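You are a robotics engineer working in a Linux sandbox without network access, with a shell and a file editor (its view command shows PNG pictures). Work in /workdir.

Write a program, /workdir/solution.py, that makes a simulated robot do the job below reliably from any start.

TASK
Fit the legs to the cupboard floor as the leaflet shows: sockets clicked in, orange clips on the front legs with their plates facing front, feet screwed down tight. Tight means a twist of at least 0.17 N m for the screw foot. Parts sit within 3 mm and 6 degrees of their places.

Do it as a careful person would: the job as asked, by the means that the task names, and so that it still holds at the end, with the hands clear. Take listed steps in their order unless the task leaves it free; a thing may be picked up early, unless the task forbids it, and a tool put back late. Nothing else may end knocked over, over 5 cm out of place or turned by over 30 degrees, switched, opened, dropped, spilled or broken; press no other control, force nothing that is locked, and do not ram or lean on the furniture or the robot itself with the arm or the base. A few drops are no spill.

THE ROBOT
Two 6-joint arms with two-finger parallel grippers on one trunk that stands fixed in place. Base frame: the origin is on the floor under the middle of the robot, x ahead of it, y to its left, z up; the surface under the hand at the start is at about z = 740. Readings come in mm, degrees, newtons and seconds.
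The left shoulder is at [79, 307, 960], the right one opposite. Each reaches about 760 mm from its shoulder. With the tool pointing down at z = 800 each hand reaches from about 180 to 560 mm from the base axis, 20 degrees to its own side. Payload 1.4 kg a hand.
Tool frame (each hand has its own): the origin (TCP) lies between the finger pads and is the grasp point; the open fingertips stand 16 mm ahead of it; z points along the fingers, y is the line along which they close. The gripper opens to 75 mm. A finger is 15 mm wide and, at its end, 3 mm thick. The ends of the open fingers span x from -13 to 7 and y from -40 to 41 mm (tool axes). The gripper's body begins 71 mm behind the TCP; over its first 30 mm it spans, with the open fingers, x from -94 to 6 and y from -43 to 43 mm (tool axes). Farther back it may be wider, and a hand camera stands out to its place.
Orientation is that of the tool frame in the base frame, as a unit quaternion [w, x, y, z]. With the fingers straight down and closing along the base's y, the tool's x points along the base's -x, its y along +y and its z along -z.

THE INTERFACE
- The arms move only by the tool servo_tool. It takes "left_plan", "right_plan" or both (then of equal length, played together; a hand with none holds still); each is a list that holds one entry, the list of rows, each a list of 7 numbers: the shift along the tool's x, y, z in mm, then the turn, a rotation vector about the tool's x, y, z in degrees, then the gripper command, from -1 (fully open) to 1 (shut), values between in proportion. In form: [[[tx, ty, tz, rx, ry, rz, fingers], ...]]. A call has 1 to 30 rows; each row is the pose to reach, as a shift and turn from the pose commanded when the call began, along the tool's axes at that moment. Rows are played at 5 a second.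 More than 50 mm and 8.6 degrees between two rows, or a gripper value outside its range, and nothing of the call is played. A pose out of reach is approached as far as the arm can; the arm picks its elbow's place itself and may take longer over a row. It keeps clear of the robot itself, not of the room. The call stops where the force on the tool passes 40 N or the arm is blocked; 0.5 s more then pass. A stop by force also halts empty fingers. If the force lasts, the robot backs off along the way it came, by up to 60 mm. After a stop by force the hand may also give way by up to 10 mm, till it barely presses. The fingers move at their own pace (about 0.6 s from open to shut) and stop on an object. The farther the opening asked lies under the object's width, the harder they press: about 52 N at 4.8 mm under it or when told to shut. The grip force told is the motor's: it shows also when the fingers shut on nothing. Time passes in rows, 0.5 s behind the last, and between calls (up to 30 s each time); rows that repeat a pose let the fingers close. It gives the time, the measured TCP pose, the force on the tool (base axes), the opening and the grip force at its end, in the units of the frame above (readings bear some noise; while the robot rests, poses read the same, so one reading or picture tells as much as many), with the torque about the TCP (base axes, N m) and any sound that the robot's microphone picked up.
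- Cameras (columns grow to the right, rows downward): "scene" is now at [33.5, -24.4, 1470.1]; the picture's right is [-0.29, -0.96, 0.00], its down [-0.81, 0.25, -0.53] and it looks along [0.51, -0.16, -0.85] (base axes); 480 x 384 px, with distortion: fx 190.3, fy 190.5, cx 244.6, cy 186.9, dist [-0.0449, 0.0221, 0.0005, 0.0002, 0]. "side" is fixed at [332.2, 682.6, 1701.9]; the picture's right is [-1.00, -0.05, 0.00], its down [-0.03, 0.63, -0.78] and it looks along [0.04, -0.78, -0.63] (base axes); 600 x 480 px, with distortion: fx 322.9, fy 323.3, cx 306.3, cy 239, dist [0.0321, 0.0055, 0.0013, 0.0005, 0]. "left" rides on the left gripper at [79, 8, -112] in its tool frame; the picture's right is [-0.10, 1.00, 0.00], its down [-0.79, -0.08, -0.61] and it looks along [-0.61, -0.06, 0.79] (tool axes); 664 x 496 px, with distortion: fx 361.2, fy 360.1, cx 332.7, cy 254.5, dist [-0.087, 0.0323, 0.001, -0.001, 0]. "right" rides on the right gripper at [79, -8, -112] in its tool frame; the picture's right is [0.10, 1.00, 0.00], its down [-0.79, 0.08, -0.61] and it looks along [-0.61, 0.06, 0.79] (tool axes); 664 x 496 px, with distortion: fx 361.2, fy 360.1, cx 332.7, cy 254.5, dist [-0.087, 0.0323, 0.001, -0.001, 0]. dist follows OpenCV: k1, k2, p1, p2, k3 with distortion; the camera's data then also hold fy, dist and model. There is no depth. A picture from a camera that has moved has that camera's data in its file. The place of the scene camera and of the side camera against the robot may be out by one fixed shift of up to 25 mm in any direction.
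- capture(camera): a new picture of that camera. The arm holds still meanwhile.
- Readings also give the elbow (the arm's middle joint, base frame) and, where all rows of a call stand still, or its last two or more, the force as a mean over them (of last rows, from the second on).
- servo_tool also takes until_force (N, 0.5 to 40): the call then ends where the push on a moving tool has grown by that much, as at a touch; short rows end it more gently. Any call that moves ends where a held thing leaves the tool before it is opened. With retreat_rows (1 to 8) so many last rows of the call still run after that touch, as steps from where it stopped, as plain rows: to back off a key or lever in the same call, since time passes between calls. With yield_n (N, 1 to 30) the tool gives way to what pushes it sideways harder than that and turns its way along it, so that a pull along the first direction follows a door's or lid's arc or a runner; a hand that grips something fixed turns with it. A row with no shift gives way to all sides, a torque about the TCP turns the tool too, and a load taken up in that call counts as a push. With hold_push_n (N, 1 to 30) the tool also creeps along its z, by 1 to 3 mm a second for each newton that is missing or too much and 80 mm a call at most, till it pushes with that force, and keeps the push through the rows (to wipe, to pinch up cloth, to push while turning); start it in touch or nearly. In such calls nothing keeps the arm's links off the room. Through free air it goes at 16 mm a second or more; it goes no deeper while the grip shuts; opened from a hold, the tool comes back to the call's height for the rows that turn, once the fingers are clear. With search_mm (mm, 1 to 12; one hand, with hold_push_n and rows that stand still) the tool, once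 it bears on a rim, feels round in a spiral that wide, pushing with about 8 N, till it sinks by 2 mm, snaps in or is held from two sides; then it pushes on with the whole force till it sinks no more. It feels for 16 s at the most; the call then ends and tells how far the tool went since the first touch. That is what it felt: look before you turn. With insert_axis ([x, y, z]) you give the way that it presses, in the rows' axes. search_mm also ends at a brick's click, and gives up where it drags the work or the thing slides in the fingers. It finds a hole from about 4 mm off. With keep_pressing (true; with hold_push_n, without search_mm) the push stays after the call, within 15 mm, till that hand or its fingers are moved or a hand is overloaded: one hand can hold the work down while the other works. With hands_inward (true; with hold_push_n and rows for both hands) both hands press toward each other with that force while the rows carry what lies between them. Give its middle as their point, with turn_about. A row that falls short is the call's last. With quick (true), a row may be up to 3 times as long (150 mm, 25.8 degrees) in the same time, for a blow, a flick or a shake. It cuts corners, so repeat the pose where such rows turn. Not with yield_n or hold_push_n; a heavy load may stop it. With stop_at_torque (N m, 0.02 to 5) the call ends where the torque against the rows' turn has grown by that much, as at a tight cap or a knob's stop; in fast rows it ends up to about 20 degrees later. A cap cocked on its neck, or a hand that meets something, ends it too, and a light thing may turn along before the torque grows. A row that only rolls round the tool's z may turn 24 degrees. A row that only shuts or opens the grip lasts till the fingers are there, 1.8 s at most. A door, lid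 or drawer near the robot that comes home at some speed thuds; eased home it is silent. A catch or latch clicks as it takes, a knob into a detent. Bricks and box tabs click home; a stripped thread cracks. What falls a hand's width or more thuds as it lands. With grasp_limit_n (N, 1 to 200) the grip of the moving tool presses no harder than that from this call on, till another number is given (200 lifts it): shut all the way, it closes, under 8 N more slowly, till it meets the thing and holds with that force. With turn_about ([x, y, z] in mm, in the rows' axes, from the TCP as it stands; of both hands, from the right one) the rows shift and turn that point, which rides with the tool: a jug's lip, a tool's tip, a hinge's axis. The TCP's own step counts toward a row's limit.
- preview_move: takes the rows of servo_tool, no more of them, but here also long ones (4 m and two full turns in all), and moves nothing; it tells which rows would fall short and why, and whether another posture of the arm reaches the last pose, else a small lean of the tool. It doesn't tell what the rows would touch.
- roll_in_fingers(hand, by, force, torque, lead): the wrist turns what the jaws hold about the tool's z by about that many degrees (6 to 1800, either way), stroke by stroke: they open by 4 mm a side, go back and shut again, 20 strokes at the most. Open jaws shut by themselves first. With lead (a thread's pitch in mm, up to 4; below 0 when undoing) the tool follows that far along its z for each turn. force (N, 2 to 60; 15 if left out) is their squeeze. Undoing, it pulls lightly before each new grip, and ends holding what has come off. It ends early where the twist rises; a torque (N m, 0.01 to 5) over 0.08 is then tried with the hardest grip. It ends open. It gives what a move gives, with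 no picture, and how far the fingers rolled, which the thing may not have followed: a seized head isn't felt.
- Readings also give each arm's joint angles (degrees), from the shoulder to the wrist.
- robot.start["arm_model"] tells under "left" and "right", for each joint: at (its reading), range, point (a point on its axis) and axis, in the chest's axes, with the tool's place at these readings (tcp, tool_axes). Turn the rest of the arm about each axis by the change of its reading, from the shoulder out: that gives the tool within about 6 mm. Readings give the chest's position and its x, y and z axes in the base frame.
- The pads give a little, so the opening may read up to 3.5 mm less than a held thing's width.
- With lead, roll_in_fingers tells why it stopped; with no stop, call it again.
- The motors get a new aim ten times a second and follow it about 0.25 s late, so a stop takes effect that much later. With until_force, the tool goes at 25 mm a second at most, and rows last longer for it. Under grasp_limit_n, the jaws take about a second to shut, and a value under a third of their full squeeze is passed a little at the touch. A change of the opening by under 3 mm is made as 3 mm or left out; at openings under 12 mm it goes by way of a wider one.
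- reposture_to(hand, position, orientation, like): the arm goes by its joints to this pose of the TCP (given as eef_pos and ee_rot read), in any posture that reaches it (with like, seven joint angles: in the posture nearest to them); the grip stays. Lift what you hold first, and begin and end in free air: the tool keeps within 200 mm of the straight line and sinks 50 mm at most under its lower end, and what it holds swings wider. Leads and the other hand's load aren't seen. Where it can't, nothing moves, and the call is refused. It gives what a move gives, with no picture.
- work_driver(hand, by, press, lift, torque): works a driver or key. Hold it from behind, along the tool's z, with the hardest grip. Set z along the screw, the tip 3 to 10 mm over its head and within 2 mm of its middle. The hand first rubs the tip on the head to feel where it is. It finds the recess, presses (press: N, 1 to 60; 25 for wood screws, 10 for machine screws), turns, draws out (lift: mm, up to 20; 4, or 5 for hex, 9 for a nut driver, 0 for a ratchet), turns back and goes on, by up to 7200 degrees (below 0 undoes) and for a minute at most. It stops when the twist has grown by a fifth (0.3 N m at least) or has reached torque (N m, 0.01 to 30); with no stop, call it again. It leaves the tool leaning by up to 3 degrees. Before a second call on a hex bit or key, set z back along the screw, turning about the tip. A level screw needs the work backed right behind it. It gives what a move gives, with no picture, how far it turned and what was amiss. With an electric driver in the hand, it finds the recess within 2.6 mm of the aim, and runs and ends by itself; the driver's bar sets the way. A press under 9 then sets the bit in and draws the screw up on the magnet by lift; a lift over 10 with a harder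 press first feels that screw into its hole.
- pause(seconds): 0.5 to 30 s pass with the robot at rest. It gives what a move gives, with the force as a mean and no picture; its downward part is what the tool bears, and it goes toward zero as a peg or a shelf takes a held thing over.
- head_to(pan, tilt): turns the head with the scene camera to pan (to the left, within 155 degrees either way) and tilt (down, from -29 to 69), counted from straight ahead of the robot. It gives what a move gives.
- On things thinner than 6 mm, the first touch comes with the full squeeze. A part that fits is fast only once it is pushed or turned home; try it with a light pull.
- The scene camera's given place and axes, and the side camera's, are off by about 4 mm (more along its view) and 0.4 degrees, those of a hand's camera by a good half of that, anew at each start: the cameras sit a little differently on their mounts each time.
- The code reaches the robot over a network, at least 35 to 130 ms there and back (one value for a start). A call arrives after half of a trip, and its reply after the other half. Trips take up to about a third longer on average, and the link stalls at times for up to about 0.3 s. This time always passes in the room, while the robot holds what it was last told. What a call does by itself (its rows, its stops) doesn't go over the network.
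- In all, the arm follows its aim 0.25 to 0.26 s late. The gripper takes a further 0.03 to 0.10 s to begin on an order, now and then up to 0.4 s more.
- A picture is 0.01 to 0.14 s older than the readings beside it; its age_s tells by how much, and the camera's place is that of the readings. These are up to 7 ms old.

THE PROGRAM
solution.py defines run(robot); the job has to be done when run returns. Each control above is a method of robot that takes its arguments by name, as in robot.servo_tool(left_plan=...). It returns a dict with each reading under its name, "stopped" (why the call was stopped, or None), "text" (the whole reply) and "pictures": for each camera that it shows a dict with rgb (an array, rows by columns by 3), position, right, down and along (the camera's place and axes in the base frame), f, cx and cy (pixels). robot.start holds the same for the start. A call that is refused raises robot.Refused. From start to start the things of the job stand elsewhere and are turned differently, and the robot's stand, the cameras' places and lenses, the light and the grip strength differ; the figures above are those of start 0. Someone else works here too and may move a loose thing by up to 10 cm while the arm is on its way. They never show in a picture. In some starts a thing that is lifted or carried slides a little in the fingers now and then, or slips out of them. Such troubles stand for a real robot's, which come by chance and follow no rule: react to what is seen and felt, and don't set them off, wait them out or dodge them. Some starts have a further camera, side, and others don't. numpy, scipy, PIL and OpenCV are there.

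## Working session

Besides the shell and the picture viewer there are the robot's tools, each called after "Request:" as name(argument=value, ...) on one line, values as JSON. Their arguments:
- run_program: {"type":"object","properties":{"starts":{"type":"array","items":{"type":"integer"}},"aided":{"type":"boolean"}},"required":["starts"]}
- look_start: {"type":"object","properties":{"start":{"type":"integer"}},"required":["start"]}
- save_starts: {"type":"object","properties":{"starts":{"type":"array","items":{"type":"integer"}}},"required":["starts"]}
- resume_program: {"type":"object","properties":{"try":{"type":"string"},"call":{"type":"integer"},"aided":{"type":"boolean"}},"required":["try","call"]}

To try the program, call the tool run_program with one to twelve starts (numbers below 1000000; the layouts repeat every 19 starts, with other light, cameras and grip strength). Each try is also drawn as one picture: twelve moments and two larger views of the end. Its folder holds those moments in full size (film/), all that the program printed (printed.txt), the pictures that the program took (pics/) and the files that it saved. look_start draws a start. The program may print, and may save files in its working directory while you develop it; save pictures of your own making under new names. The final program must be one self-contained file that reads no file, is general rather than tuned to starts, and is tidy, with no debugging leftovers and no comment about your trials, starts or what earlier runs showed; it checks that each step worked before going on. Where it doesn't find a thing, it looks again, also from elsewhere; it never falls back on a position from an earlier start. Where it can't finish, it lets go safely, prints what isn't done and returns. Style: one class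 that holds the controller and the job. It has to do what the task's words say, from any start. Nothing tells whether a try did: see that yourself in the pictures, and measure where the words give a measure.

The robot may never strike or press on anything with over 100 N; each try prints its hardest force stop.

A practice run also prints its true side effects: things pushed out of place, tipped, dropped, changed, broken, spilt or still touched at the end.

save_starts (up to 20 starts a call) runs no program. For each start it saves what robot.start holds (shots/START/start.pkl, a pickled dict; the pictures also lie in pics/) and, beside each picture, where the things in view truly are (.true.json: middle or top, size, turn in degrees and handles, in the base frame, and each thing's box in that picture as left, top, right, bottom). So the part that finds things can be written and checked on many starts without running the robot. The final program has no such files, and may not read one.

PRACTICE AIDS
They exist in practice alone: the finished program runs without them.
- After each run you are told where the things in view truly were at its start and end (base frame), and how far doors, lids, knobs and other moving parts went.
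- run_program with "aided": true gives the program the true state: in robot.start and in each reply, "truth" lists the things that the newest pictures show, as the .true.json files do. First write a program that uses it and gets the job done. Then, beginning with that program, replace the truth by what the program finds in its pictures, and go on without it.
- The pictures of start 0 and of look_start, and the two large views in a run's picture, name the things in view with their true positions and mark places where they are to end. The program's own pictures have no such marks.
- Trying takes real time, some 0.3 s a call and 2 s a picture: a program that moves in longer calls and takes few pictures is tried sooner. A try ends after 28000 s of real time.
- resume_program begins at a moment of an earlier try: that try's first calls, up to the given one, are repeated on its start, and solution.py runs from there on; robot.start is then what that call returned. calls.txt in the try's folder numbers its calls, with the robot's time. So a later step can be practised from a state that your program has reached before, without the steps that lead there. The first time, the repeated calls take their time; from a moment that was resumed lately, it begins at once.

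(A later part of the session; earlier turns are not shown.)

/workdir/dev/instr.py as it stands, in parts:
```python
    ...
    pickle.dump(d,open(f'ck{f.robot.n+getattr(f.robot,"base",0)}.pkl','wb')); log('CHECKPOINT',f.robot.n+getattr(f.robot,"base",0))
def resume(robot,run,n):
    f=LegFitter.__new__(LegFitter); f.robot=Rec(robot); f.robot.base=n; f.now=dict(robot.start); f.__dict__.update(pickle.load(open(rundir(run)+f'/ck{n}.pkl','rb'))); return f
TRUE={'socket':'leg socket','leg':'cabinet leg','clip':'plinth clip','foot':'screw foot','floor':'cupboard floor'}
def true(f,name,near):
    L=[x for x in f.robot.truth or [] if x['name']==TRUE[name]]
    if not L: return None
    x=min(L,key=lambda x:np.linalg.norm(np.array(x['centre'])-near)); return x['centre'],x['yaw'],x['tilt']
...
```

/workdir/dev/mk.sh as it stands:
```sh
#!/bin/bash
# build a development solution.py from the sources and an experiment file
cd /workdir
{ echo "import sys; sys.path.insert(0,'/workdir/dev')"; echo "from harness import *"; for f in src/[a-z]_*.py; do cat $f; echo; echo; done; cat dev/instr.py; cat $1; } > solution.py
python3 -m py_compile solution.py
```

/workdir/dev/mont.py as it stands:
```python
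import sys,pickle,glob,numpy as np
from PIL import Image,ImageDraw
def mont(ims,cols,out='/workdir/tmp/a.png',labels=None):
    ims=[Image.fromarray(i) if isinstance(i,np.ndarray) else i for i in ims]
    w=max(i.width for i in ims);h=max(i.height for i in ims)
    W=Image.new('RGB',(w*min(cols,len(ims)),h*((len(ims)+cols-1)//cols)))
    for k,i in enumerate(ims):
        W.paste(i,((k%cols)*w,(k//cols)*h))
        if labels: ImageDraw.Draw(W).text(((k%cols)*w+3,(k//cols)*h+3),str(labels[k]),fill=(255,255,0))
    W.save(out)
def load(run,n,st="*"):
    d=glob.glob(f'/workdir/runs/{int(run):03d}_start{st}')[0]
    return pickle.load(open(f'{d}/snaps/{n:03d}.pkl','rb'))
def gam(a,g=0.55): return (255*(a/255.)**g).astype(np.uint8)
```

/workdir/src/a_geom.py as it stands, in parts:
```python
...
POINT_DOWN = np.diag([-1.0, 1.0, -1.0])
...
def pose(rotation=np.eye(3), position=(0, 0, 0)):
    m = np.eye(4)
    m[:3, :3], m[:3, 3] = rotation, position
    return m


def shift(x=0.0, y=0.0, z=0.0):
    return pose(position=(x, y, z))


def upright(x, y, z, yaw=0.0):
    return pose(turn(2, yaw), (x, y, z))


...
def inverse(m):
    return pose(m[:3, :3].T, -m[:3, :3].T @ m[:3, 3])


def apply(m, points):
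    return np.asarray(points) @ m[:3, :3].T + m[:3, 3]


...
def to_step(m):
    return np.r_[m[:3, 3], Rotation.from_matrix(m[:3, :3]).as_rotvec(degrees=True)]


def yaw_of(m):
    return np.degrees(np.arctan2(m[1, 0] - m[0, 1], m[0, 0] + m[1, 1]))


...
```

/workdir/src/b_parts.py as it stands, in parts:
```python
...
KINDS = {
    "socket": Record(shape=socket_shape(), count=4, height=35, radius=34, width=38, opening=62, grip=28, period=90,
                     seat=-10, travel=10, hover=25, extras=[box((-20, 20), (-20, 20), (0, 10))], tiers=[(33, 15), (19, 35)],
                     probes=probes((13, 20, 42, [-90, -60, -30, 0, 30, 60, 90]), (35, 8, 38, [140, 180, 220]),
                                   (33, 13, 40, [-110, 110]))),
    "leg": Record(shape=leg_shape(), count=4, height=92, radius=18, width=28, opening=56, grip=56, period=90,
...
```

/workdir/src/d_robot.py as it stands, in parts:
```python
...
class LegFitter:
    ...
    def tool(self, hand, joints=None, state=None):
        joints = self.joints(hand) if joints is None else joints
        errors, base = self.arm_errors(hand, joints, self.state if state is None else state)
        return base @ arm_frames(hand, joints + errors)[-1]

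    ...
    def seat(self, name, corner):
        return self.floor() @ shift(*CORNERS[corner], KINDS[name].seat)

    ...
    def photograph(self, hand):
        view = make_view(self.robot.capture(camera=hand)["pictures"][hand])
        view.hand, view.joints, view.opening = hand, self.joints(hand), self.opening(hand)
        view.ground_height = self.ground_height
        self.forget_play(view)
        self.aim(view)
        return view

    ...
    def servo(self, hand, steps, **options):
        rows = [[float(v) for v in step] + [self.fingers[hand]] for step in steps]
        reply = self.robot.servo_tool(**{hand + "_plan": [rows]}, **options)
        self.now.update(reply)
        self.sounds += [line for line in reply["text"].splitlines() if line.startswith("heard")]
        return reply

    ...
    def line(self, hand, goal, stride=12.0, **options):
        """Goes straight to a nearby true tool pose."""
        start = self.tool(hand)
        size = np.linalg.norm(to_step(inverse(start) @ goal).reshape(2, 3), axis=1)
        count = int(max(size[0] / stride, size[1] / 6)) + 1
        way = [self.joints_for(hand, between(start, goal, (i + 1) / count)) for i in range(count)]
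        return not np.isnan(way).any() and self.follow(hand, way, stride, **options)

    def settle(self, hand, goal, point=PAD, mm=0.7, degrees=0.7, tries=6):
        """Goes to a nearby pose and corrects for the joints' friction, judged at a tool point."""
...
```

```bash
cd /workdir; for s in 13 16; do sed -n '/^leaflet/,$p' runs/011_start$s/log.txt | grep -v "settle\|^ \[" | sed 's/np.float64//g; s/\.0,/,/g; s/the readings are from after the stop//; s/the commanded pose is now the measured one//' | cut -c1-260; done
```

```text
leaflet (array([741.6,  -1.2, 740. ]), (-94.0)) [] 0.6s
found leg [([526, -309.0], 7, 0.98), ([354, -280.0], -1, 0.94), ([230, -152.0], 17, 0.88), ([226, -219.0], 44, 0.88)] 2.2s
found socket [([345, 173.0], 81, 0.92), ([523, 158.0], 29, 0.92), ([238, 159.0], 48, 0.84), ([438, 156.0], 7, 0.84)] 1.5s
found clip [([275, -306.0], -55, 0.91), ([428, -295.0], -127, 0.89)] 2.7s
found foot [([543, 265.0], 0, 0.98), ([356, 266.0], 0, 0.97), ([436, 265.0], 0, 0.91), ([246, 252.0], 0, 0.89)] 1.3s
survey True floor [425.8 -74.5 -91.3] 
CHECKPOINT 46
   locate p19 socket sup 0.92 n 203 [-0.9 -2.5  0.5] -0.3 0.1s
   held p20 True sup 0.69 n 196 [ 5.8  0.1 -8.   0.1  2.7 -0.   0.1] sd [0.1 0.1 0.2 0.3 0.3 0.6 0.7]
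PICK True left socket [437.1 153.6 740. ] ((-30.0), (20.0)) w 37.0 # 54 76.4
   measure p21 l sup 0.92 n 484 surprise 1.5 [ 0.1  0.4  1.6  0.1 -0.   0.1] 0.0s
   held p21 True sup 0.98 n 184 [-5.8 -0.1  6.9 -0.1 -2.3  0.   0.3] sd [0.1 0.1 0.1 0.3 0.2 0.6 0.7]
hover rel seat [ 5.8 -5.7 29.8 -1.2 -1.4  0.1] true ([363, 26, 795.0], -92, 2) ([429, -76, 749.0], -92, 0) F [2, -2, -0.6] # 56
   measure p22 l sup 0.97 n 382 surprise 3.2 [ 0.2 -0.5 -0.3 -0.2  0.1 -0.1] 0.0s
   held p22 True sup 0.93 n 183 [-0.5 -0.   0.6  0.   0.2 -0.  -0.1] sd [0.1 0.1 0.2 0.3 0.2 0.7 0.7]
low rel seat [ 1.3  0.  14.2  0.1 -0.1  0.1] true ([358, 32, 780.0], -92, 1) ([429, -76, 749.0], -92, 0) F [-2.1, 1.9, 0.5] # 59
ready rel seat [ 0.  -0.4 11.6 -0.2  0.2 -0.3] true ([357, 31, 777.0], -92, 1) ([429, -76, 749.0], -92, 0) F [-0.5, -1.5, 0.1] # 62
CHECKPOINT 62
  #63 t=85.3 servo l {'until_force': 22} F [2, -1.8, 7.2] Tz 0.07 w 37.0 50.2 | heard: snap stopped in row 9 (left hand): the force on the tool changed by as much as was asked; the commanded pose now lies on the row's line, as far along as the tool got
pressed rel seat [-0.1  0.3 -0.9  0.2  0.4 -0.1] true ([357, 31, 766.0], -92, 0) ([429, -77, 749.0], -92, 0) F [2, -1.8, 7.2] # 63
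   measure p23 l sup 0.99 n 368 surprise 2.7 [-0.7 -0.  -0.5 -0.2  0.2 -0.1] 0.0s
   held p23 True sup 0.99 n 184 [ 0.6  0.  -0.8  0.  -0.1 -0.   0.1] sd [0.1 0.  0.1 0.3 0.2 0.6 0.7]
seen rel seat [-0.8 -0.1 -0.5 -0.1  0.1  0. ] true ([357, 31, 766.0], -92, 0) ([429, -77, 749.0], -92, 0) F [2, -1.8, 7.2] # 64
   measure p24 l sup 0.93 n 606 surprise 7.2 [ 0.7 -1.4  0.7  0.2 -0.2  0. ] 0.0s
   measure p24 l sup 0.93 n 606 surprise 2.1 [ 0.6 -1.5  0.8  0.2 -0.2  0.1] 0.0s
after ([357, 31, 766.0], -92, 0) ([429, -77, 749.0], -92, 0)
CHECKPOINT 67
   locate p25 leg sup 0.90 n 136 [ 0.4  3.1 -0.6] 1.1 0.1s
   held p26 True sup 0.90 n 103 [ 0.2  0.2 -0.1  0.3 -0.1 -0.1  0.2] sd [0.4 0.1 0.4 0.3 0.5 0.7 1.1]
PICK True right leg [ 526.3 -305.5  740. ] ((-15.0), (20.0)) w 26.7 # 76 101.2
   measure p27 r sup 0.92 n 460 surprise 1.7 [-5.3 -3.   0.   0.2  0.1 -0.3] 0.0s
   held p27 True sup 0.89 n 75 [-0.3  0.1  0.2  0.2  0.6 -0.1  3. ] sd [0.5 0.1 0.5 0.3 0.6 0.7 1.2]
hover rel seat [-6.4 -3.6 52.2  0.3  0.9  2.9] true ([361, 25, 860.0], -3, 0) ([429, -77, 749.0], -92, 0) F [3.6, 4.5, -0.3] # 79
   measure p28 r sup 0.90 n 429 surprise 1.7 [-1.   0.8 -0.3  0.1  0.1  0.1] 0.0s
   held p28 True sup 0.98 n 58 [-0.3  0.   0.3 -0.   0.1 -0.   0.5] sd [0.6 0.1 0.6 0.3 1.  0.7 2.6]
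low rel seat [-1.1  0.4 25.1  0.2  0.5  0.3] true ([357, 30, 834.0], -6, 0) ([429, -77, 749.0], -92, 0) F [-2.6, -2.2, -0.7] # 84
ready rel seat [-0.3  0.  22.1  0.2  0.1 -0.1] true ([357, 30, 831.0], -6, 1) ([429, -77, 749.0], -92, 0) F [-2.9, -2.4, 2.0] # 85
CHECKPOINT 85
  #86 t=112.4 servo r {'until_force': 22} F [-3.2, -4.8, 2.9] Tz 0.06 w 26.7 50.5 | stopped in row 7 (right hand): the force on the tool changed by as much as was asked; the commanded pose now lies on the row's line, as far along as the tool got
pressed rel seat [ 0.4 -0.2 18.9 -0.1 -0.2  0.2] true ([357, 30, 828.0], -6, 1) ([429, -77, 749.0], -92, 0) F [-3.2, -4.8, 2.9] # 86
   measure p29 r sup 0.87 n 418 surprise 1.2 [ 0.1  0.3 -0.4 -0.1 -0.  -0.1] 0.0s
   held p29 True sup 1.00 n 54 [-0.1  0.   0.1 -0.   0.4 -0.   0.6] sd [0.6 0.1 0.5 0.3 1.  0.7 2.8]
seen rel seat [ 0.2  0.4 19.2  0.   0.1  0.9] true ([357, 30, 828.0], -6, 1) ([429, -77, 749.0], -92, 0) F [-3.2, -4.8, 2.9] # 87
  #88 t=129.6 servo r {'hold_push_n': 22, 'insert_axis': [0.37, -0.01, 0.93], 'search_mm': 3} F [-2, -5.9, 9.8] Tz 0.12 w 26.7 50.3 | the right tool went since the first touch: [-0.6, 0.1, -0.3]
pressed rel seat [ 1.   1.5 17.7 -0.7  0.1  2. ] true ([356, 30, 827.0], -5, 1) ([429, -76, 749.0], -92, 0) F [-2, -5.9, 9.8] # 88
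   measure p30 r sup 0.86 n 419 surprise 2.6 [-0.9 -0.9 -1.1 -0.2 -0.1  0.2] 0.0s
   held p30 True sup 0.98 n 59 [ 0.2 -0.  -0.2 -0.1 -0.1  0.   0.5] sd [0.5 0.1 0.5 0.3 1.  0.7 2.6]
seen rel seat [ 0.3  0.4 18.8 -0.8 -0.1  2.3] true ([356, 30, 828.0], -5, 1) ([429, -76, 749.0], -92, 0) F [-2, -5.9, 9.8] # 89
  #90 t=131.9 servo r {'until_force': 22} F [5.7, 6.1, -7.9] Tz 0.25 w 26.7 49.8 | stopped in row 8 (right hand): the force on the tool changed by as much as was asked; the commanded pose now lies on the row's line, as far along as the tool got
pressed rel seat [-3.4  2.3  6.8 -0.6  1.   3. ] true ([353, 28, 813.0], -3, 1) ([426, -79, 750.0], -91, 0) F [5.7, 6.1, -7.9] # 90
   measure p31 r sup 0.92 n 425 surprise 7.9 [ 3.  -0.9  3.8  0.4  0.5  0.6] 0.0s
   measure p31 r sup 0.92 n 425 surprise 5.4 [ 3.  -1.   3.6  0.4  0.6  0.6] 0.0s
   held p31 True sup 1.00 n 26 [-0.4  0.   0.3 -0.1  1.2  0.  -0.3] sd [0.7 0.2 0.6 0.4 1.2 0.7 3.3]
seen rel seat [-0.2  0.6  2.8  0.5  2.6  2.1] true ([353, 28, 813.0], -3, 1) ([426, -79, 750.0], -91, 0) F [5.7, 6.1, -7.9] # 91
   measure p32 r sup 0.90 n 493 surprise 2.7 [-0.   0.3 -0.6  0.1 -0.2  0.1] 0.0s
after ([352, 27, 809.0], 0, 0) ([426, -79, 749.0], -91, 0)
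CHECKPOINT 94
   locate p33 clip sup 0.82 n 222 [ 0.5 -0.3 -0.1] 0.9 0.3s
   held p34 True sup 0.76 n 156 [ 0.5  0.3  0.2  0.  -0.3 -0.   0.3] sd [0.1 0.1 0.2 0.4 0.4 0.7 0.7]
PICK True right clip [ 428.7 -295.   740. ] ((-37.5), (20.0)) w 35.1 # 102 145.7
   measure p35 r sup 0.99 n 365 surprise 1.6 [ 0.1  1.1  0.9  0.1 -0.   0.2] 0.0s
   held p35 True sup 0.65 n 159 [ 3.  -0.2  0.5  0.  -2.9  0.  -1.7] sd [0.1 0.1 0.2 0.3 0.2 0.7 0.7]
hover rel seat [-0.1 -2.1 69.   2.9 -0.1 -2. ] true ([340, 28, 877.0], -93, 2) ([426, -79, 749.0], -91, 0) F [1.4, 3.3, 1.2] # 104
   measure p36 r sup 1.00 n 375 surprise 1.4 [ 0.1  0.2  0.1 -0.  -0.1  0.2] 0.0s
   held p36 True sup 0.64 n 146 [ 0.   0.  -0.2  0.  -0.2 -0.   0. ] sd [0.1 0.1 0.2 0.3 0.2 0.7 0.7]
low rel seat [-0.4  0.6 60.9  0.5  0.2 -0.2] true ([344, 28, 869.0], -91, 0) ([426, -79, 749.0], -91, 0) F [-3, -4.2, -0.5] # 106
ready rel seat [ 0.4  0.1 58.  -0.1 -0.1 -0.4] true ([343, 27, 866.0], -91, 1) ([426, -79, 749.0], -91, 0) F [-2, -1.4, 0.7] # 107
CHECKPOINT 107
  #108 t=158.1 servo r {'until_force': 22} F [-3.4, -4.1, 2.9] Tz -0.01 w 34.6 47.9 | stopped in row 27 (right hand): the force on the tool changed by as much as was asked; the commanded pose now lies on the row's line, as far along as the tool got
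pressed rel seat [-0.3  0.6 -1.7  0.2 -0.1  0.4] true ([344, 27, 807.0], -90, 1) ([426, -79, 749.0], -91, 0) F [-3.4, -4.1, 2.9] # 108
   measure p37 r sup 0.86 n 359 surprise 1.5 [-0.5  0.6 -0.2 -0.1 -0.1  0. ] 0.0s
   held p37 True sup 1.00 n 37 [-0.4  0.1 -1.7  0.1 -2.9 -0.   0.3] sd [0.2 0.2 0.7 0.5 1.  0.7 0.8]
seen rel seat [ 0.1  0.6  0.3  3.2 -0.1  0.6] true ([344, 27, 807.0], -90, 1) ([426, -79, 749.0], -91, 0) F [-3.4, -4.1, 2.9] # 109
   measure p38 r sup 0.99 n 446 surprise 2.5 [ 0.3 -1.   0.9  0.1  0.1  0. ] 0.0s
after ([344, 27, 807.0], -90, 0) ([426, -79, 749.0], -91, 0)
CHECKPOINT 112
   locate p39 foot sup 0.96 n 114 [-2.2  0.7 -0.5] 0.0 0.0s
   held p40 True sup 1.00 n 88 [-1.1 -0.   0.3 -0.2 -2.  -0.2  0. ] sd [0.3 0.1 0.4 0.4 0.6 0.6 0. ]
PICK True left foot [353.5 266.3 740. ] ((30.0), 0) w 48.5 # 120 174.1
   measure p41 l sup 1.00 n 302 surprise 2.4 [ 0.6 -1.8  0.7  0.  -0.2  0.1] 0.0s
   held p41 False sup 0.27 n 63 [-0.7 -1.6 -7.1  0.1 -2.5  0.1 -0. ] sd [0.6 0.2 1.1 0.7 2.3 0.7 0. ]
hover rel seat [-2.5 -0.5 35.  -0.1 -0.1 -0. ] true ([355, 29, 886.0], 18, 2) ([426, -79, 749.0], -91, 0) F [2.2, -3.2, 1.1] # 124
   measure p42 l sup 1.00 n 309 surprise 1.6 [-0.3  0.3  0.5  0.1 -0.1  0.1] 0.0s
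   held p42 False sup 0.22 n 58 [  0.1  -1.3 -10.1   0.2  -5.2   0.1  -0. ] sd [0.6 0.2 1.1 0.7 2.3 0.7 0. ]
low rel seat [ 0.3  0.  24.5  0.2  0.1  0.1] true ([352, 28, 876.0], 18, 2) ([426, -79, 749.0], -91, 0) F [2, -2.1, -0.3] # 128
ready rel seat [ 0.2  0.4 22.1 -0.3  0.1 -0.1] true ([353, 28, 874.0], 18, 2) ([426, -79, 749.0], -91, 0) F [-2, 1.8, -0.3] # 130
CHECKPOINT 130
  #131 t=192.1 servo l {'until_force': 6} F [-1.3, 2.3, -0.5] Tz 0.01 w 48.5 50.0 | stopped in row 9 (left hand): the force on the tool changed by as much as was asked; the commanded pose now lies on the row's line, as far along as the tool got
   measure p43 l sup 0.99 n 317 surprise 2.5 [-0.5  0.4 -0.2  0.   0.   0. ] 0.0s
   held p43 False sup 0.11 n 55 [-1.9 -1.6 -1.6 -0.   0.2 -0.   0. ] sd [0.7 0.2 2.3 0.7 3.  0.7 0. ]
touch rel seat [ 1.1  0.5 12.6 -0.1 -0.3  0. ] true ([351, 27, 864.0], 18, 1) ([426, -79, 749.0], -91, 0) F [-1.3, 2.3, -0.5] # 132
CHECKPOINT 132
leaflet (array([776.9,  -5.6, 740. ]), (-94.0)) [] 0.6s
found leg [([336, -183.0], 8, 0.98), ([447, -186.0], 0, 0.91), ([595, -201.0], -3, 0.83), ([530, -163.0], 16, 0.81)] 2.1s
found socket [([345, 225.0], -6, 0.89), ([651, 254.0], 40, 0.84), ([530, 223.0], -4, 0.84), ([449, 241.0], -8, 0.77)] 1.4s
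found clip [([431, -250.0], -55, 0.91)] 2.7s
found foot [([523, 359.0], 0, 1.0), ([357, 382.0], 0, 0.99), ([629, 351.0], 0, 0.99), ([326, 316.0], 0, 0.98)] 1.3s
survey True floor [471.1  19.1 -92.8] 
CHECKPOINT 47
   locate p19 socket sup 0.88 n 183 [ 0.1 -2.   0.1] -1.0 0.1s
   held p20 True sup 0.78 n 135 [ 0.2 -0.1 -0.2 -0.3  0.1  0.1  0.1] sd [0.2 0.1 0.2 0.3 0.3 0.7 0.7]
PICK True left socket [448.6 239.3 740. ] ((-22.5), (20.0)) w 36.7 # 55 76.2
   measure p21 l sup 0.92 n 396 surprise 1.0 [ 0.   1.3  0.1  0.1 -0.   0.1] 0.0s
   held p21 True sup 0.98 n 171 [ 0.6  0.2 -0.9  0.   0.2 -0.   0.2] sd [0.1 0.  0.2 0.3 0.2 0.7 0.7]
hover rel seat [-1.7 -0.  37.1 -0.1  0.3 -0.1] true ([409, 132, 802.0], 177, 0) ([480, 24, 749.0], -93, 0) F [0.5, -0.4, -1.6] # 57
   measure p22 l sup 0.97 n 281 surprise 4.4 [ 1.9 -0.7  0.3  0.1 -0.  -0.3] 0.0s
   held p22 True sup 0.97 n 170 [-0.3 -0.   0.3 -0.   0.   0.  -0.1] sd [0.1 0.1 0.2 0.3 0.2 0.7 0.7]
low rel seat [ 0.2  1.3 13.7  0.3 -0.2  0.4] true ([411, 133, 779.0], 178, 0) ([480, 24, 749.0], -93, 0) F [2.7, -0.9, 0.6] # 61
ready rel seat [ 0.3  0.  11.6  0.   0.   0.1] true ([411, 132, 777.0], 177, 0) ([480, 24, 749.0], -93, 0) F [-4.3, 3.2, 0.7] # 64
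CHECKPOINT 64
  #65 t=85.1 servo l {'until_force': 22} F [-0.5, 0.5, 3.0] Tz -0.01 w 36.5 59.7 | stopped in row 6 (left hand): the force on the tool changed by as much as was asked; the commanded pose now lies on the row's line, as far along as the tool got
pressed rel seat [ 1.  -0.1  9.8  0.  -0.1 -0.2] true ([412, 132, 776.0], 177, 0) ([480, 24, 749.0], -93, 0) F [-0.5, 0.5, 3.0] # 65
   measure p23 l sup 0.98 n 283 surprise 0.9 [-0.3 -0.  -0.5 -0.   0.   0.1] 0.0s
   held p23 True sup 0.93 n 169 [ 0.  -0.1 -0.  -0.2  0.6  0.1 -0. ] sd [0.1 0.1 0.2 0.3 0.3 0.7 0.7]
seen rel seat [ 0.8 -0.3 10.3  0.4  0.4 -0.3] true ([412, 132, 776.0], 177, 0) ([480, 24, 749.0], -93, 0) F [-0.5, 0.5, 3.0] # 66
  #67 t=102.3 servo l {'hold_push_n': 22, 'insert_axis': [0.35, -0.01, 0.94], 'search_mm': 3} F [1.5, -0.9, 8.9] Tz 0.04 w 36.5 60.2 | the left tool went since the first touch: [0, -0.3, 0.5]
pressed rel seat [ 1.  -1.6 10.1 -0.7 -1.5 -1.8] true ([412, 131, 776.0], 176, 2) ([480, 24, 749.0], -93, 0) F [1.5, -0.9, 8.9] # 67
   measure p24 l sup 0.98 n 291 surprise 1.6 [ 0.5 -1.4 -1.1 -0.2  0.1 -0.2] 0.0s
   held p24 True sup 0.91 n 170 [ 0.   0.1 -0.   0.   0.5 -0.   0. ] sd [0.1 0.1 0.2 0.3 0.2 0.7 0.7]
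seen rel seat [ 1.8 -1.2 10.8 -0.7 -1.2 -1.5] true ([412, 131, 776.0], 176, 2) ([480, 24, 749.0], -93, 0) F [1.5, -0.9, 8.9] # 68
  #69 t=104.2 servo l {'until_force': 22} F [-1.9, 0.6, 4.4] Tz -0.01 w 36.7 60.2 | stopped in row 5 (left hand): the force on the tool changed by as much as was asked; the commanded pose now lies on the row's line, as far along as the tool got
pressed rel seat [ 3.9 -1.1 10.6 -0.4 -1.5 -0.5] true ([413, 131, 776.0], 177, 0) ([480, 24, 749.0], -93, 0) F [-1.9, 0.6, 4.4] # 69
   measure p25 l sup 0.98 n 288 surprise 1.2 [-0.3  1.2  0.3  0.1  0.   0.1] 0.0s
   held p25 True sup 0.88 n 168 [ 0.1 -0.1 -0.1 -0.3  1.8  0.1 -0. ] sd [0.1 0.1 0.2 0.3 0.2 0.6 0.7]
seen rel seat [ 2.1 -1.  10.4  0.3  0.3 -0.6] true ([413, 131, 776.0], 177, 0) ([480, 24, 749.0], -93, 0) F [-1.9, 0.6, 4.4] # 70
   measure p26 l sup 0.68 n 528 surprise 1.9 [-0.   0.3  0.7  0.  -0.1 -0. ] 0.0s
   measure p26 l sup 0.69 n 529 surprise 1.3 [-0.   0.3  0.7  0.  -0.1 -0.1] 0.0s
after ([413, 131, 775.0], 177, 0) ([480, 24, 749.0], -93, 0)
CHECKPOINT 73
   locate p27 leg sup 0.87 n 140 [-2.  17.3 -0.3] 4.0 0.1s
   held p28 True sup 0.80 n 86 [ 0.4  0.  -0.9 -0.1  0.1  0.   0.3] sd [0.4 0.1 0.5 0.3 0.5 0.6 0.9]
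PICK True right leg [ 444.7 -168.5  740. ] ((45.0), (25.0)) w 26.5 # 83 120.7
   measure p29 r sup 0.40 n 423 surprise 1.8 [-0.   0.9 -2.8 -0.3 -0.3  0.2] 0.0s
   measure p29 r sup 0.71 n 426 surprise 2.5 [-13.4  -4.6   0.5  -0.2   0.2   0.9] 0.0s
   held p29 True sup 0.73 n 74 [ 0.2 -0.  -0.  -0.1 -0.3  0.  -0.2] sd [0.4 0.1 0.4 0.4 0.6 0.6 1.4]
hover rel seat [-10.7  -7.   53.1  -0.5  -0.1  -1. ] true ([417, 119, 863.0], -93, 0) ([480, 24, 749.0], -93, 0) F [-5.1, -6.3, -1.4] # 85
   measure p30 r sup 0.60 n 430 surprise 11.1 [-2.7  1.5 -5.8 -0.5  0.   0.2] 0.0s
   measure p30 r sup 0.70 n 428 surprise 4.5 [-3.7 -5.  -2.6 -0.3 -0.7 -1. ] 0.0s
   held p30 True sup 0.87 n 55 [-0.2  0.   0.4  0.3  1.2 -0.1 -2.5] sd [0.5 0.1 0.5 0.4 1.3 0.6 2.5]
low rel seat [-6.4 -4.4 29.2  0.1  0.2 -1.5] true ([414, 129, 839.0], -92, 0) ([480, 24, 749.0], -93, 0) F [-0.4, -0.7, 20.0] # 92
ready rel seat [-0.2 -0.2 21.7 -0.2 -0.  -0. ] true ([410, 134, 828.0], -90, 3) ([480, 24, 749.0], -93, 0) F [-3.4, -4, -1.4] # 98
CHECKPOINT 98
  #99 t=137.0 servo r {'until_force': 22} F [2, 2.5, 3.5] Tz 0.04 w 26.5 59.8 | stopped in row 12 (right hand): the force on the tool changed by as much as was asked; the commanded pose now lies on the row's line, as far along as the tool got
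pressed rel seat [ 4.4 -3.8 11.7 -1.3 -1.3 -0. ] true ([414, 139, 819.0], -90, 1) ([480, 24, 749.0], -93, 0) F [2, 2.5, 3.5] # 99
   measure p31 r sup 0.71 n 404 surprise 5.8 [2.7 1.  1.8 0.3 0.2 1. ] 0.0s
   measure p31 r sup 0.61 n 380 surprise 4.1 [ 0.6 -1.6  2.5  0.2  0.1 -0.2] 0.0s
   held p31 True sup 0.67 n 39 [ 0.2 -0.1 -0.2 -0.1  1.4  0.   1.1] sd [0.6 0.1 0.6 0.5 1.7 0.7 2.7]
seen rel seat [ 7.3 -3.6 10.   0.1 -0.3  0.2] true ([414, 139, 819.0], -90, 1) ([480, 24, 749.0], -93, 0) F [2, 2.5, 3.5] # 100
  #101 t=154.5 servo r {'hold_push_n': 22, 'insert_axis': [0.46, -0, 0.89], 'search_mm': 3} F [-2.4, -4.6, 9.2] Tz 0.04 w 26.5 60.5 | the right tool went since the first touch: [-0.4, 0.6, 0.0]
pressed rel seat [ 9.3 -2.8  8.  -1.2 -1.  -0.7] true ([414, 140, 819.0], -91, 1) ([480, 24, 749.0], -93, 0) F [-2.4, -4.6, 9.2] # 101
   measure p32 r sup 0.70 n 406 surprise 3.0 [-1.  -1.9 -2.3 -0.2 -0.1 -0.1] 0.0s
   measure p32 r sup 0.66 n 392 surprise 2.3 [-2.1 -3.4 -1.8 -0.2 -0.3 -0.7] 0.0s
   held p32 True sup 0.61 n 41 [-0.1  0.   0.2 -0.1  0.2  0.   0.2] sd [0.6 0.2 0.5 0.5 1.7 0.6 2.6]
seen rel seat [ 8.3 -4.5 10.  -1.2 -1.  -0.4] true ([414, 140, 819.0], -91, 1) ([480, 24, 749.0], -93, 0) F [-2.4, -4.6, 9.2] # 102
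  #103 t=157.6 servo r {'until_force': 22} F [-3.2, -3.6, 12.1] Tz -0.03 w 26.5 60.2 | stopped in row 11 (right hand): the force on the tool changed by as much as was asked; the commanded pose now lies on the row's line, as far along as the tool got
pressed rel seat [10.  -9.8  8.9 -2.7 -2.4  0.1] true ([416, 141, 819.0], -90, 0) ([480, 24, 749.0], -93, 0) F [-3.2, -3.6, 12.1] # 103
   measure p33 r sup 0.66 n 413 surprise 2.4 [ 1.7  1.8 -0.5  0.  -0.1  0.1] 0.0s
   measure p33 r sup 0.58 n 396 surprise 3.4 [-0.6 -1.3  0.6 -0.  -0.3 -1.3] 0.0s
   held p33 True sup 0.57 n 44 [ 0.3  0.  -0.6  0.   1.9 -0.   0.1] sd [0.5 0.2 0.7 0.6 1.7 0.7 2.4]
seen rel seat [10.2 -6.5  9.8 -1.3 -1.2  0.2] true ([416, 141, 819.0], -90, 0) ([480, 24, 749.0], -93, 0) F [-3.2, -3.6, 12.1] # 104
   measure p34 r sup 0.67 n 430 surprise 4.7 [-1.3  0.6  3.   0.4  0.1 -0.1] 0.0s
   measure p34 r sup 0.68 n 431 surprise 4.3 [-1.3  0.4  3.1  0.4  0.2 -0.2] 0.0s
after ([417, 141, 819.0], -90, 0) ([480, 24, 749.0], -93, 0)
CHECKPOINT 107
   locate p35 clip sup 0.89 n 219 [ 0.8 -4.  -0.9] -0.3 0.4s
   held p36 True sup 0.91 n 139 [ 0.2  0.3  0.7 -0.  -0.6  0.  -0. ] sd [0.1 0.1 0.2 0.4 0.2 0.6 0.7]
PICK True right clip [ 432.3 -253.7  740. ] ((45.0), (30.0)) w 35.9 # 115 172.4
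   measure p37 r sup 0.64 n 309 surprise 2.4 [ 1.1  2.5  2.3  0.3  0.  -0. ] 0.0s
   measure p37 r sup 0.56 n 309 surprise 7.4 [-4.3  5.7  1.1  0.1 -1.1 -2.3] 0.0s
   held p37 True sup 0.80 n 75 [ 0.8 -0.1 -0.6 -0.2 -0.2  0.1 -0.3] sd [0.4 0.1 0.6 0.5 0.4 0.6 0.7]
hover rel seat [-0.6 -2.5 69.  -0.6  0.2  0.2] true ([399, 133, 877.0], -93, 1) ([480, 24, 749.0], -93, 0) F [4.2, 6.6, 1.4] # 117
   measure p38 r sup 0.61 n 300 surprise 3.0 [ 1.9 -1.1 -2.6 -0.3 -0.3 -0. ] 0.0s
   measure p38 r sup 0.53 n 296 surprise 7.0 [-3.8  1.3 -3.1 -0.5 -1.1 -2.1] 0.0s
   held p38 True sup 0.77 n 75 [-0.1 -0.   0.1 -0.1 -0.   0.   0. ] sd [0.4 0.1 0.6 0.5 0.4 0.6 0.7]
low rel seat [-2.   1.8 65.   0.6  0.8  0. ] true ([402, 134, 873.0], -93, 0) ([480, 24, 749.0], -93, 0) F [0.9, 3.1, 11.7] # 124
ready rel seat [-1.2  0.8 58.5  0.4  0.5 -0. ] true ([404, 136, 872.0], -93, 1) ([480, 24, 749.0], -93, 0) F [-3.4, -0.2, 22.9] # 130
CHECKPOINT 130
  #131 t=192.2 servo r {'until_force': 22} F [-3, -3.6, 3.1] Tz -0.02 w 35.9 60.3 | stopped in row 21 (right hand): the force on the tool changed by as much as was asked; the commanded pose now lies on the row's line, as far along as the tool got
pressed rel seat [ 23.9 -16.2  -5.   -3.2  -4.9   0.9] true ([384, 110, 803.0], -92, 6) ([480, 24, 749.0], -93, 0) F [-3, -3.6, 3.1] # 131
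   measure p39 r sup 0.77 n 450 surprise 1.4 [ 0.6  1.   0.8  0.   0.1 -0. ] 0.0s
   held p39 True sup 0.85 n 62 [ 1.  -0.8 -1.2  0.   0.9 -0.   0.3] sd [0.2 0.1 0.3 0.5 0.4 0.6 0.7]
seen rel seat [ 24.3 -18.6  -5.1  -4.1  -5.1   1.2] true ([384, 110, 803.0], -92, 6) ([480, 24, 749.0], -93, 0) F [-3, -3.6, 3.1] # 132
  #134 t=195.4 servo r {} F [-4.3, -6, -0.9] Tz -0.02 w 51.0 0.0 | heard: thud
   measure p40 r sup 0.75 n 429 surprise 1.7 [-1.   0.6  0.5  0.1  0.   0.1] 0.0s
after ([541, -241, 748.0], -111, 0) ([480, 24, 749.0], -93, 0)
CHECKPOINT 135
   locate p41 foot sup 0.98 n 105 [-0.9  3.9  1. ] -0.0 0.0s
   held p42 True sup 0.98 n 82 [-1.  -0.1 -0.8  0.  -1.6 -0.1  0. ] sd [0.3 0.1 0.5 0.4 0.7 0.6 0. ]
PICK True left foot [355.9 386.1 740. ] ((90.0), 0) w 48.3 # 144 210.5
   measure p43 l sup 0.84 n 352 surprise 1.5 [ 3.9  3.1 -0.3  0.   0.   0.3] 0.0s
   held p43 False sup 0.30 n 63 [ 0.1  0.  -0.  -0.   0.4  0.1 -0. ] sd [0.6 0.2 1.2 0.7 1.6 0.7 0. ]
hover rel seat [-4.9  4.6 35.9  0.2 -0.4 -0.6] true ([407, 138, 887.0], 13, 1) ([480, 24, 749.0], -93, 0) F [1.6, 0.7, 1.3] # 146
   measure p44 l sup 0.86 n 347 surprise 1.8 [ 0.8 -0.7 -0.5 -0.   0.1 -0.2] 0.0s
   held p44 False sup 0.25 n 61 [ 0.   0.   0.   0.   0.2 -0.   0. ] sd [1.1 0.3 1.7 0.7 1.7 0.7 0. ]
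low rel seat [ 0.7  0.5 25.4  0.1  0.2  0.2] true ([412, 133, 876.0], 13, 2) ([480, 24, 749.0], -93, 0) F [-2.7, 1.6, -0.8] # 148
ready rel seat [-0.3  0.2 21.7  0.  -0.  -0.1] true ([410, 133, 872.0], 13, 1) ([480, 24, 749.0], -93, 0) F [-0.7, 0.2, -1.4] # 151
CHECKPOINT 151
  #152 t=221.8 servo l {'until_force': 6} F [2.9, -1.2, -0.3] Tz 0.01 w 48.3 60.1 | 
   measure p45 l sup 0.86 n 345 surprise 1.3 [-0.2  0.4  0.2  0.1  0.   0. ] 0.0s
   held p45 False sup 0.32 n 57 [ 0.  -0.  -0.2  0.   0.2  0.   0. ] sd [0.7 0.2 1.3 0.7 1.7 0.7 0. ]
touch rel seat [ 0.1  0.2  0.6  0.  -0.1 -0.1] true ([411, 132, 851.0], 13, 1) ([480, 24, 749.0], -93, 0) F [2.9, -1.2, -0.3] # 153
CHECKPOINT 153
```

```bash
cd /workdir; sed -i 's/def resume(robot,run,n):/def resume(robot,run,st,n):/; s/open(rundir(run)+f/open(rundir(run,st)+f/' dev/instr.py
cat > dev/x4.py <<'EOF'
def run(robot):
    f=resume(robot,11,16,64); hand='left'; part=f.held[hand]; kind=KINDS[part.name]; corner=0
    spin=90*round(yaw_of(inverse(f.seat(part.name,0))@f.tool(hand)@part.grasp)/90)
    place=f.seat(part.name,corner)@upright(0,0,0,spin)
    goal=lambda x,y,z: place@shift(x,y,z)@inverse(part.grasp)
    off=lambda: to_step(inverse(place)@f.tool(hand)@part.grasp)
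    for x,y in [(0,0),(0,0),(-1,0),(-1,0),(1,0),(0,1),(0,1),(0,-1),(0,-1),(-1,-1),(-1,1),(-2,0),(1,1),(1,-1),(0,0),(0,2),(0,-2),(-.5,0),(.5,0),(0,0)]:
        n=f.robot.n
        if off()[2]<9: f.line(hand,shift(z=12.5-off()[2])@f.tool(hand))
        f.settle(hand,goal(x,y,11.8),apply(part.grasp,[0,0,0]),mm=.6,tries=5); a=off(); n=f.robot.n-n
        f.line(hand,goal(x,y,5),2.5); b=off()
        log('PECK',x,y,'n',n,a,b,f.now[hand+'_contact_force'],f.now.get('heard'))
        if f.sounds: break
EOF
dev/mk.sh dev/x4.py
```

```text
(no output)
```

Request:
resume_program(try="011_start16", call=64)

```text
start 16: the program ran to its end; ended at 168 s after 100 calls; force stops 0; side effects: lg socket is still touched; picture: runs/012_start16/film.png
truly, at the start (base frame, mm): cupboard floor middle [480.0, 24.0, 749.0], turned -93.0 degrees; cabinet leg middle [346.0, -190.0, 786.0], turned -81.0 degrees; cabinet leg middle [456.0, -179.0, 786.0], turned -87.0 degrees; cabinet leg middle [540.0, -172.0, 786.0], turned -75.0 degrees; cabinet leg middle [605.0, -210.0, 786.0], turned -100.0 degrees; plinth clip middle [435.0, -263.0, 748.0], turned -55.0 degrees; plinth clip middle [541.0, -241.0, 748.0], turned -111.0 degrees; leg socket middle [354.0, 229.0, 757.0], turned -96.0 degrees; screw foot middle [334.0, 321.0, 756.0], turned -86.0 degrees; leg socket middle [457.0, 245.0, 757.0], turned 171.0 degrees; screw foot middle [365.0, 387.0, 756.0], turned 31.0 degrees; leg socket middle [539.0, 227.0, 757.0], turned -94.0 degrees; screw foot middle [532.0, 363.0, 756.0], turned 13.0 degrees; leg socket middle [658.0, 257.0, 757.0], turned -50.0 degrees; screw foot middle [637.0, 354.0, 756.0], turned -131.0 degrees; star knob middle [436.0,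 540.0, 832.0], turned -90.0 degrees
truly, at the end (base frame, mm): cupboard floor middle [480.0, 23.0, 749.0], turned -93.0 degrees; cabinet leg middle [346.0, -190.0, 786.0], turned -81.0 degrees; cabinet leg middle [456.0, -179.0, 786.0], turned -87.0 degrees; cabinet leg middle [540.0, -172.0, 786.0], turned -75.0 degrees; cabinet leg middle [605.0, -210.0, 786.0], turned -100.0 degrees; plinth clip middle [435.0, -263.0, 748.0], turned -55.0 degrees; plinth clip middle [541.0, -241.0, 748.0], turned -111.0 degrees; leg socket middle [354.0, 229.0, 757.0], turned -96.0 degrees; screw foot middle [334.0, 321.0, 756.0], turned -86.0 degrees; leg socket middle [410.0, 132.0, 773.0], turned 177.0 degrees; screw foot middle [365.0, 387.0, 756.0], turned 31.0 degrees; leg socket middle [539.0, 227.0, 757.0], turned -94.0 degrees; screw foot middle [532.0, 363.0, 756.0], turned 13.0 degrees; leg socket middle [658.0, 257.0, 757.0], turned -50.0 degrees; screw foot middle [637.0, 354.0, 756.0], turned -131.0 degrees; cupboard legs leaflet middle [787.0, -12.0, 873.0], turned -94.0 degrees
```

```bash
cd /workdir; grep PECK runs/012*/log.txt
```

```text
PECK 0 0 n 5 [ 0.9  0.1 11.6 -0.   0.2  0.3] [-1.3  0.4  7.3  0.   0.1  0.1] [-0.7, -0.2, 5.1] None
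PECK 0 0 n 2 [-0.2  0.5 11.4  0.1  0.2  0.2] [-0.8  1.   7.1 -0.2 -0.2  0.1] [1.4, -1.4, 5.3] None
PECK -1 0 n 2 [-0.8 -0.1 11.3  0.  -0.2 -0.1] [-1.3  0.1  7.8  0.   0.   0. ] [-3.0, 2.1, 5.1] None
PECK -1 0 n 2 [-1.3 -0.4 12.4  0.   0.  -0.1] [-1.1  0.4  7.9 -0.1 -0.1  0. ] [-0.7, 1.4, 3.7] None
PECK 1 0 n 2 [ 0.7 -0.2 11.7 -0.1  0.1  0.1] [ 0.6 -0.2  9.4  0.   0.   0. ] [-5.1, 2.3, 11.8] None
PECK 0 1 n 4 [-0.3  1.3 11.6  0.1  0.3 -0.1] [-0.5  1.4  7.7 -0.   0.   0.2] [0.5, -0.2, 5.0] None
PECK 0 1 n 3 [ 0.4  0.7 11.2 -0.   0.   0.2] [-0.4  1.2  8.6 -0.1 -0.2 -0. ] [-1.2, -0.2, 4.5] None
PECK 0 -1 n 6 [-1.  -0.9 10.9  0.1  0.1  0.3] [-0.5 -0.1  7.3  0.2 -0.   0. ] [0.4, 0.0, 4.8] None
PECK 0 -1 n 6 [ 0.2 -1.1 11.3  0.2 -0.1  0.2] [ 0.1  0.4  6.6  0.1 -0.2  0.2] [0.1, -0.4, 6.0] None
PECK -1 -1 n 5 [-1.2 -1.2 11.3 -0.1  0.1  0.1] [-0.6 -0.9  9.2 -0.1  0.   0.1] [-0.1, 0.5, 12.0] None
PECK -1 1 n 5 [-0.7  0.5 12.  -0.1 -0.2 -0.1] [-0.4  1.   6.7 -0.1  0.   0.1] [-5.3, 1.6, 6.2] None
PECK -2 0 n 4 [-1.8  0.1 12.2  0.1 -0.1  0. ] [-2.2  0.4  9.  -0.   0.1 -0.3] [-2.3, 1.4, 11.2] None
PECK 1 1 n 5 [ 1.4  1.2 11.1  0.1 -0.2  0. ] [-0.2  1.2  7.9 -0.5  0.2  0.1] [-0.8, 0.9, 4.2] None
PECK 1 -1 n 4 [ 1.3 -1.1 12.   0.1 -0.1 -0.1] [ 1.  -0.7  9.3  0.3 -0.  -0.1] [-1.2, 0.8, 9.9] None
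PECK 0 0 n 4 [-0.4  0.1 11.7  0.1  0.2 -0.2] [-0.6 -0.5  7.8 -0.1 -0.3 -0. ] [-0.2, 0.3, 4.8] None
PECK 0 2 n 6 [ 0.6  1.4 12.1  0.  -0.2 -0.1] [-0.1  1.3  7.3 -0.1  0.2  0.3] [-1.4, 1.1, 4.8] None
PECK 0 -2 n 4 [ 0.  -2.  12.3 -0.  -0.1  0.3] [ 0.9 -2.4  9.  -0.1 -0.1 -0. ] [-2.6, 2.2, 10.4] None
PECK -0.5 0 n 6 [-0.5  0.1 12.3  0.2 -0.4 -0.2] [-0.4  0.5  7.   0.1  0.2  0.3] [-3.8, 2.0, 5.7] None
PECK 0.5 0 n 2 [ 0.4 -0.2 11.3 -0.   0.   0.2] [-0.5 -0.   6.5 -0.1  0.1  0.1] [-4.8, 1.3, 4.5] None
PECK 0 0 n 3 [ 0.2  0.1 12.2 -0.1  0.1 -0.2] [-0.1 -0.   6.9 -0.2 -0.2  0.2] [1.6, -1.0, 5.1] None
```

```bash
cd /workdir; python3 - <<'EOF'
import sys; sys.path.insert(0,'dev')
from mont import *
d='runs/011_start13/'
n=['held20','loc25','held26','held27','held28','held34','held35','held36','held40','held41','held43','floor32']
ims=[]
for x in n:
    i=Image.open(d+x+'.png'); i.thumbnail((330,400)); ims.append(i)
mont(ims,6,labels=n)
EOF
```

```text
(no output)
```

View /workdir/tmp/a.png

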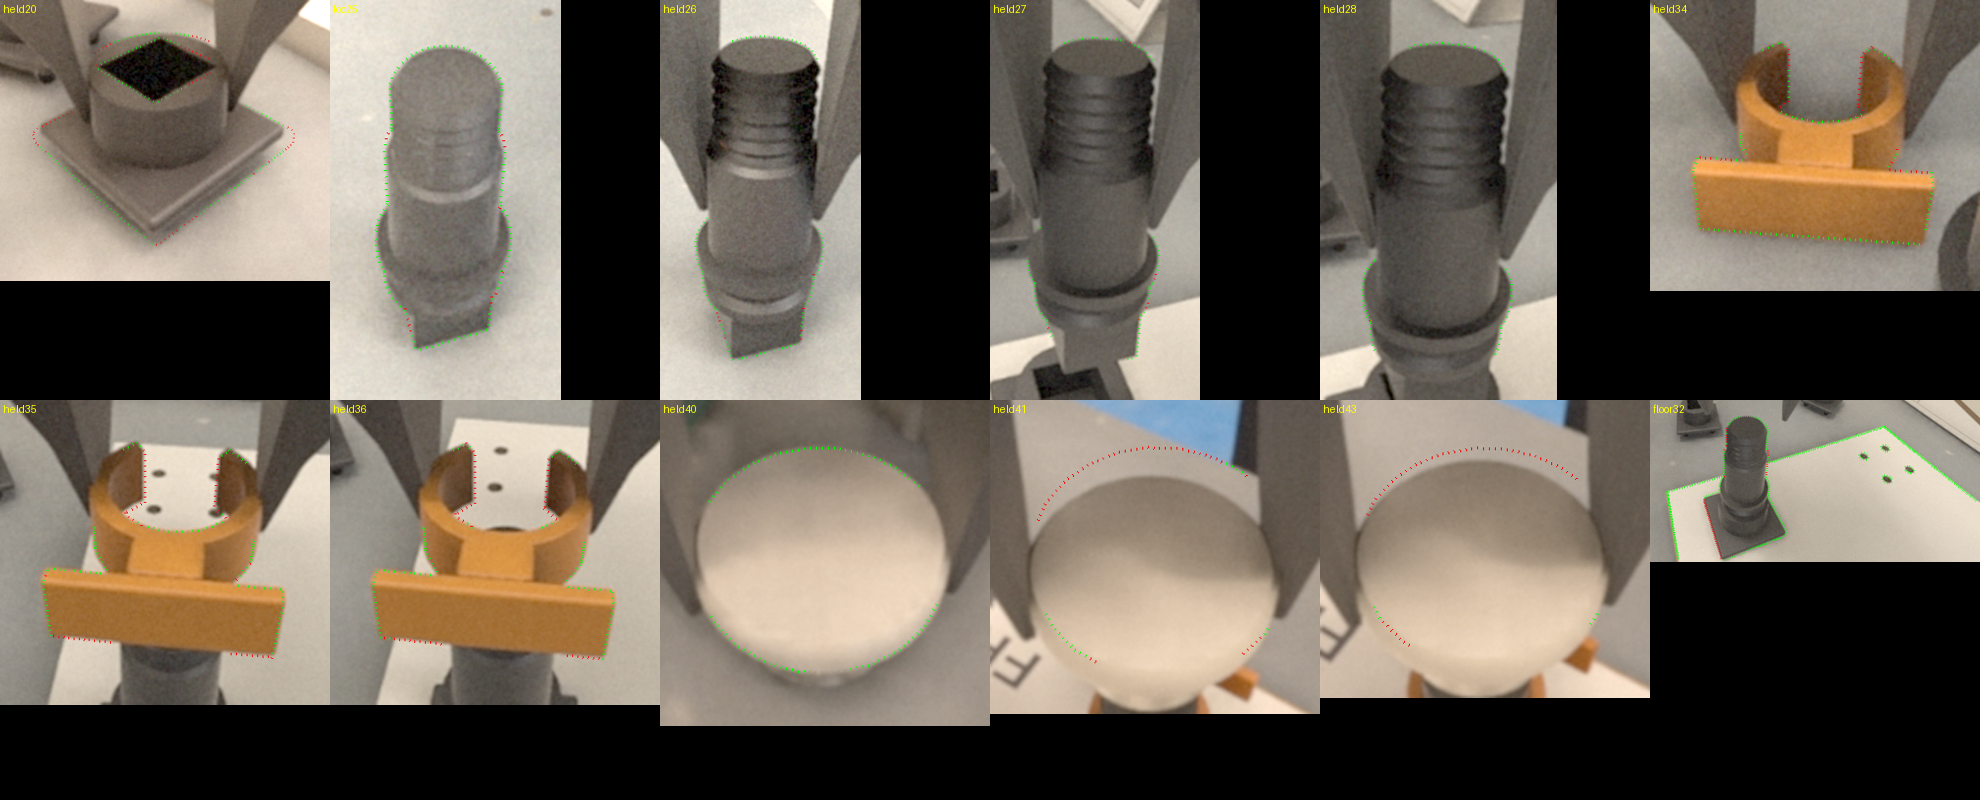

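```bash
cd /workdir; cat > dev/x5.py <<'EOF'
def run(robot):
    f=resume(robot,11,13,132); hand='left'; part=f.held[hand]
    def show(tag):
        v=f.photograph(hand); P=f.tool(hand)
        log('S',tag,P[:3,3],round(yaw_of(P@pose(POINT_DOWN))),true(f,'foot',P[:3,3]),true(f,'floor',P[:3,3]),f.now[hand+'_contact_force'],f.now[hand+'_ft_torque'],f.now[hand+'_joint angles'][-1])
    show('start')
    for k in range(3):
        f.servo(hand,[[0,0,0,0,0,7.5*(i+1)] for i in range(4)],hold_push_n=3,stop_at_torque=0.3); show('own')
    for k in range(12):
        r=f.robot.roll_in_fingers(hand=hand,by=180,force=15,torque=0.2,lead=3); f.now.update(r); show('roll')
        if 'no stop' not in r['text'] and k>0 and r['stopped']: break
EOF
dev/mk.sh dev/x5.py
```

```text
(no output)
```

Request:
resume_program(try="011_start13", call=132, aided=true)

```text
start 13: the program ran to its end; ended at 250 s after 11 calls; force stops 0; side effects: lg foot is still touched; picture: runs/013_start13/film.png
truly, at the start (base frame, mm): cupboard floor middle [429.0, -76.0, 749.0], turned -92.0 degrees; cabinet leg middle [230.0, -224.0, 786.0], turned -139.0 degrees; cabinet leg middle [235.0, -157.0, 786.0], turned -72.0 degrees; cabinet leg middle [356.0, -287.0, 786.0], turned -94.0 degrees; cabinet leg middle [527.0, -314.0, 786.0], turned -83.0 degrees; plinth clip middle [270.0, -315.0, 748.0], turned -56.0 degrees; plinth clip middle [422.0, -294.0, 748.0], turned -127.0 degrees; leg socket middle [244.0, 159.0, 757.0], turned -42.0 degrees; screw foot middle [252.0, 251.0, 756.0], turned -167.0 degrees; leg socket middle [350.0, 171.0, 757.0], turned -100.0 degrees; screw foot middle [362.0, 263.0, 756.0], turned -168.0 degrees; leg socket middle [443.0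, 153.0, 757.0], turned -84.0 degrees; screw foot middle [550.0, 260.0, 756.0], turned -58.0 degrees; leg socket middle [528.0, 154.0, 757.0], turned -62.0 degrees; screw foot middle [442.0, 262.0, 756.0], turned 62.0 degrees; star knob middle [336.0, 440.0, 832.0], turned -90.0 degrees
truly, at the end (base frame, mm): cupboard floor middle [426.0, -79.0, 749.0], turned -91.0 degrees; cabinet leg middle [230.0, -224.0, 786.0], turned -139.0 degrees; cabinet leg middle [235.0, -157.0, 786.0], turned -72.0 degrees; cabinet leg middle [356.0, -287.0, 786.0], turned -94.0 degrees; cabinet leg middle [352.0, 27.0, 809.0], turned -1.0 degrees; plinth clip middle [270.0, -315.0, 748.0], turned -56.0 degrees; plinth clip middle [344.0, 27.0, 807.0], turned -91.0 degrees; leg socket middle [244.0, 159.0, 757.0], turned -42.0 degrees; screw foot middle [252.0, 251.0, 756.0], turned -167.0 degrees; leg socket middle [350.0, 171.0, 757.0], turned -100.0 degrees; screw foot middle [352.0, 27.0, 864.0], turned -6.0 degrees; leg socket middle [352.0, 27.0, 765.0], turned -91.0 degrees; cupboard legs leaflet middle [744.0, -14.0, 873.0], turned -94.0 degrees
```

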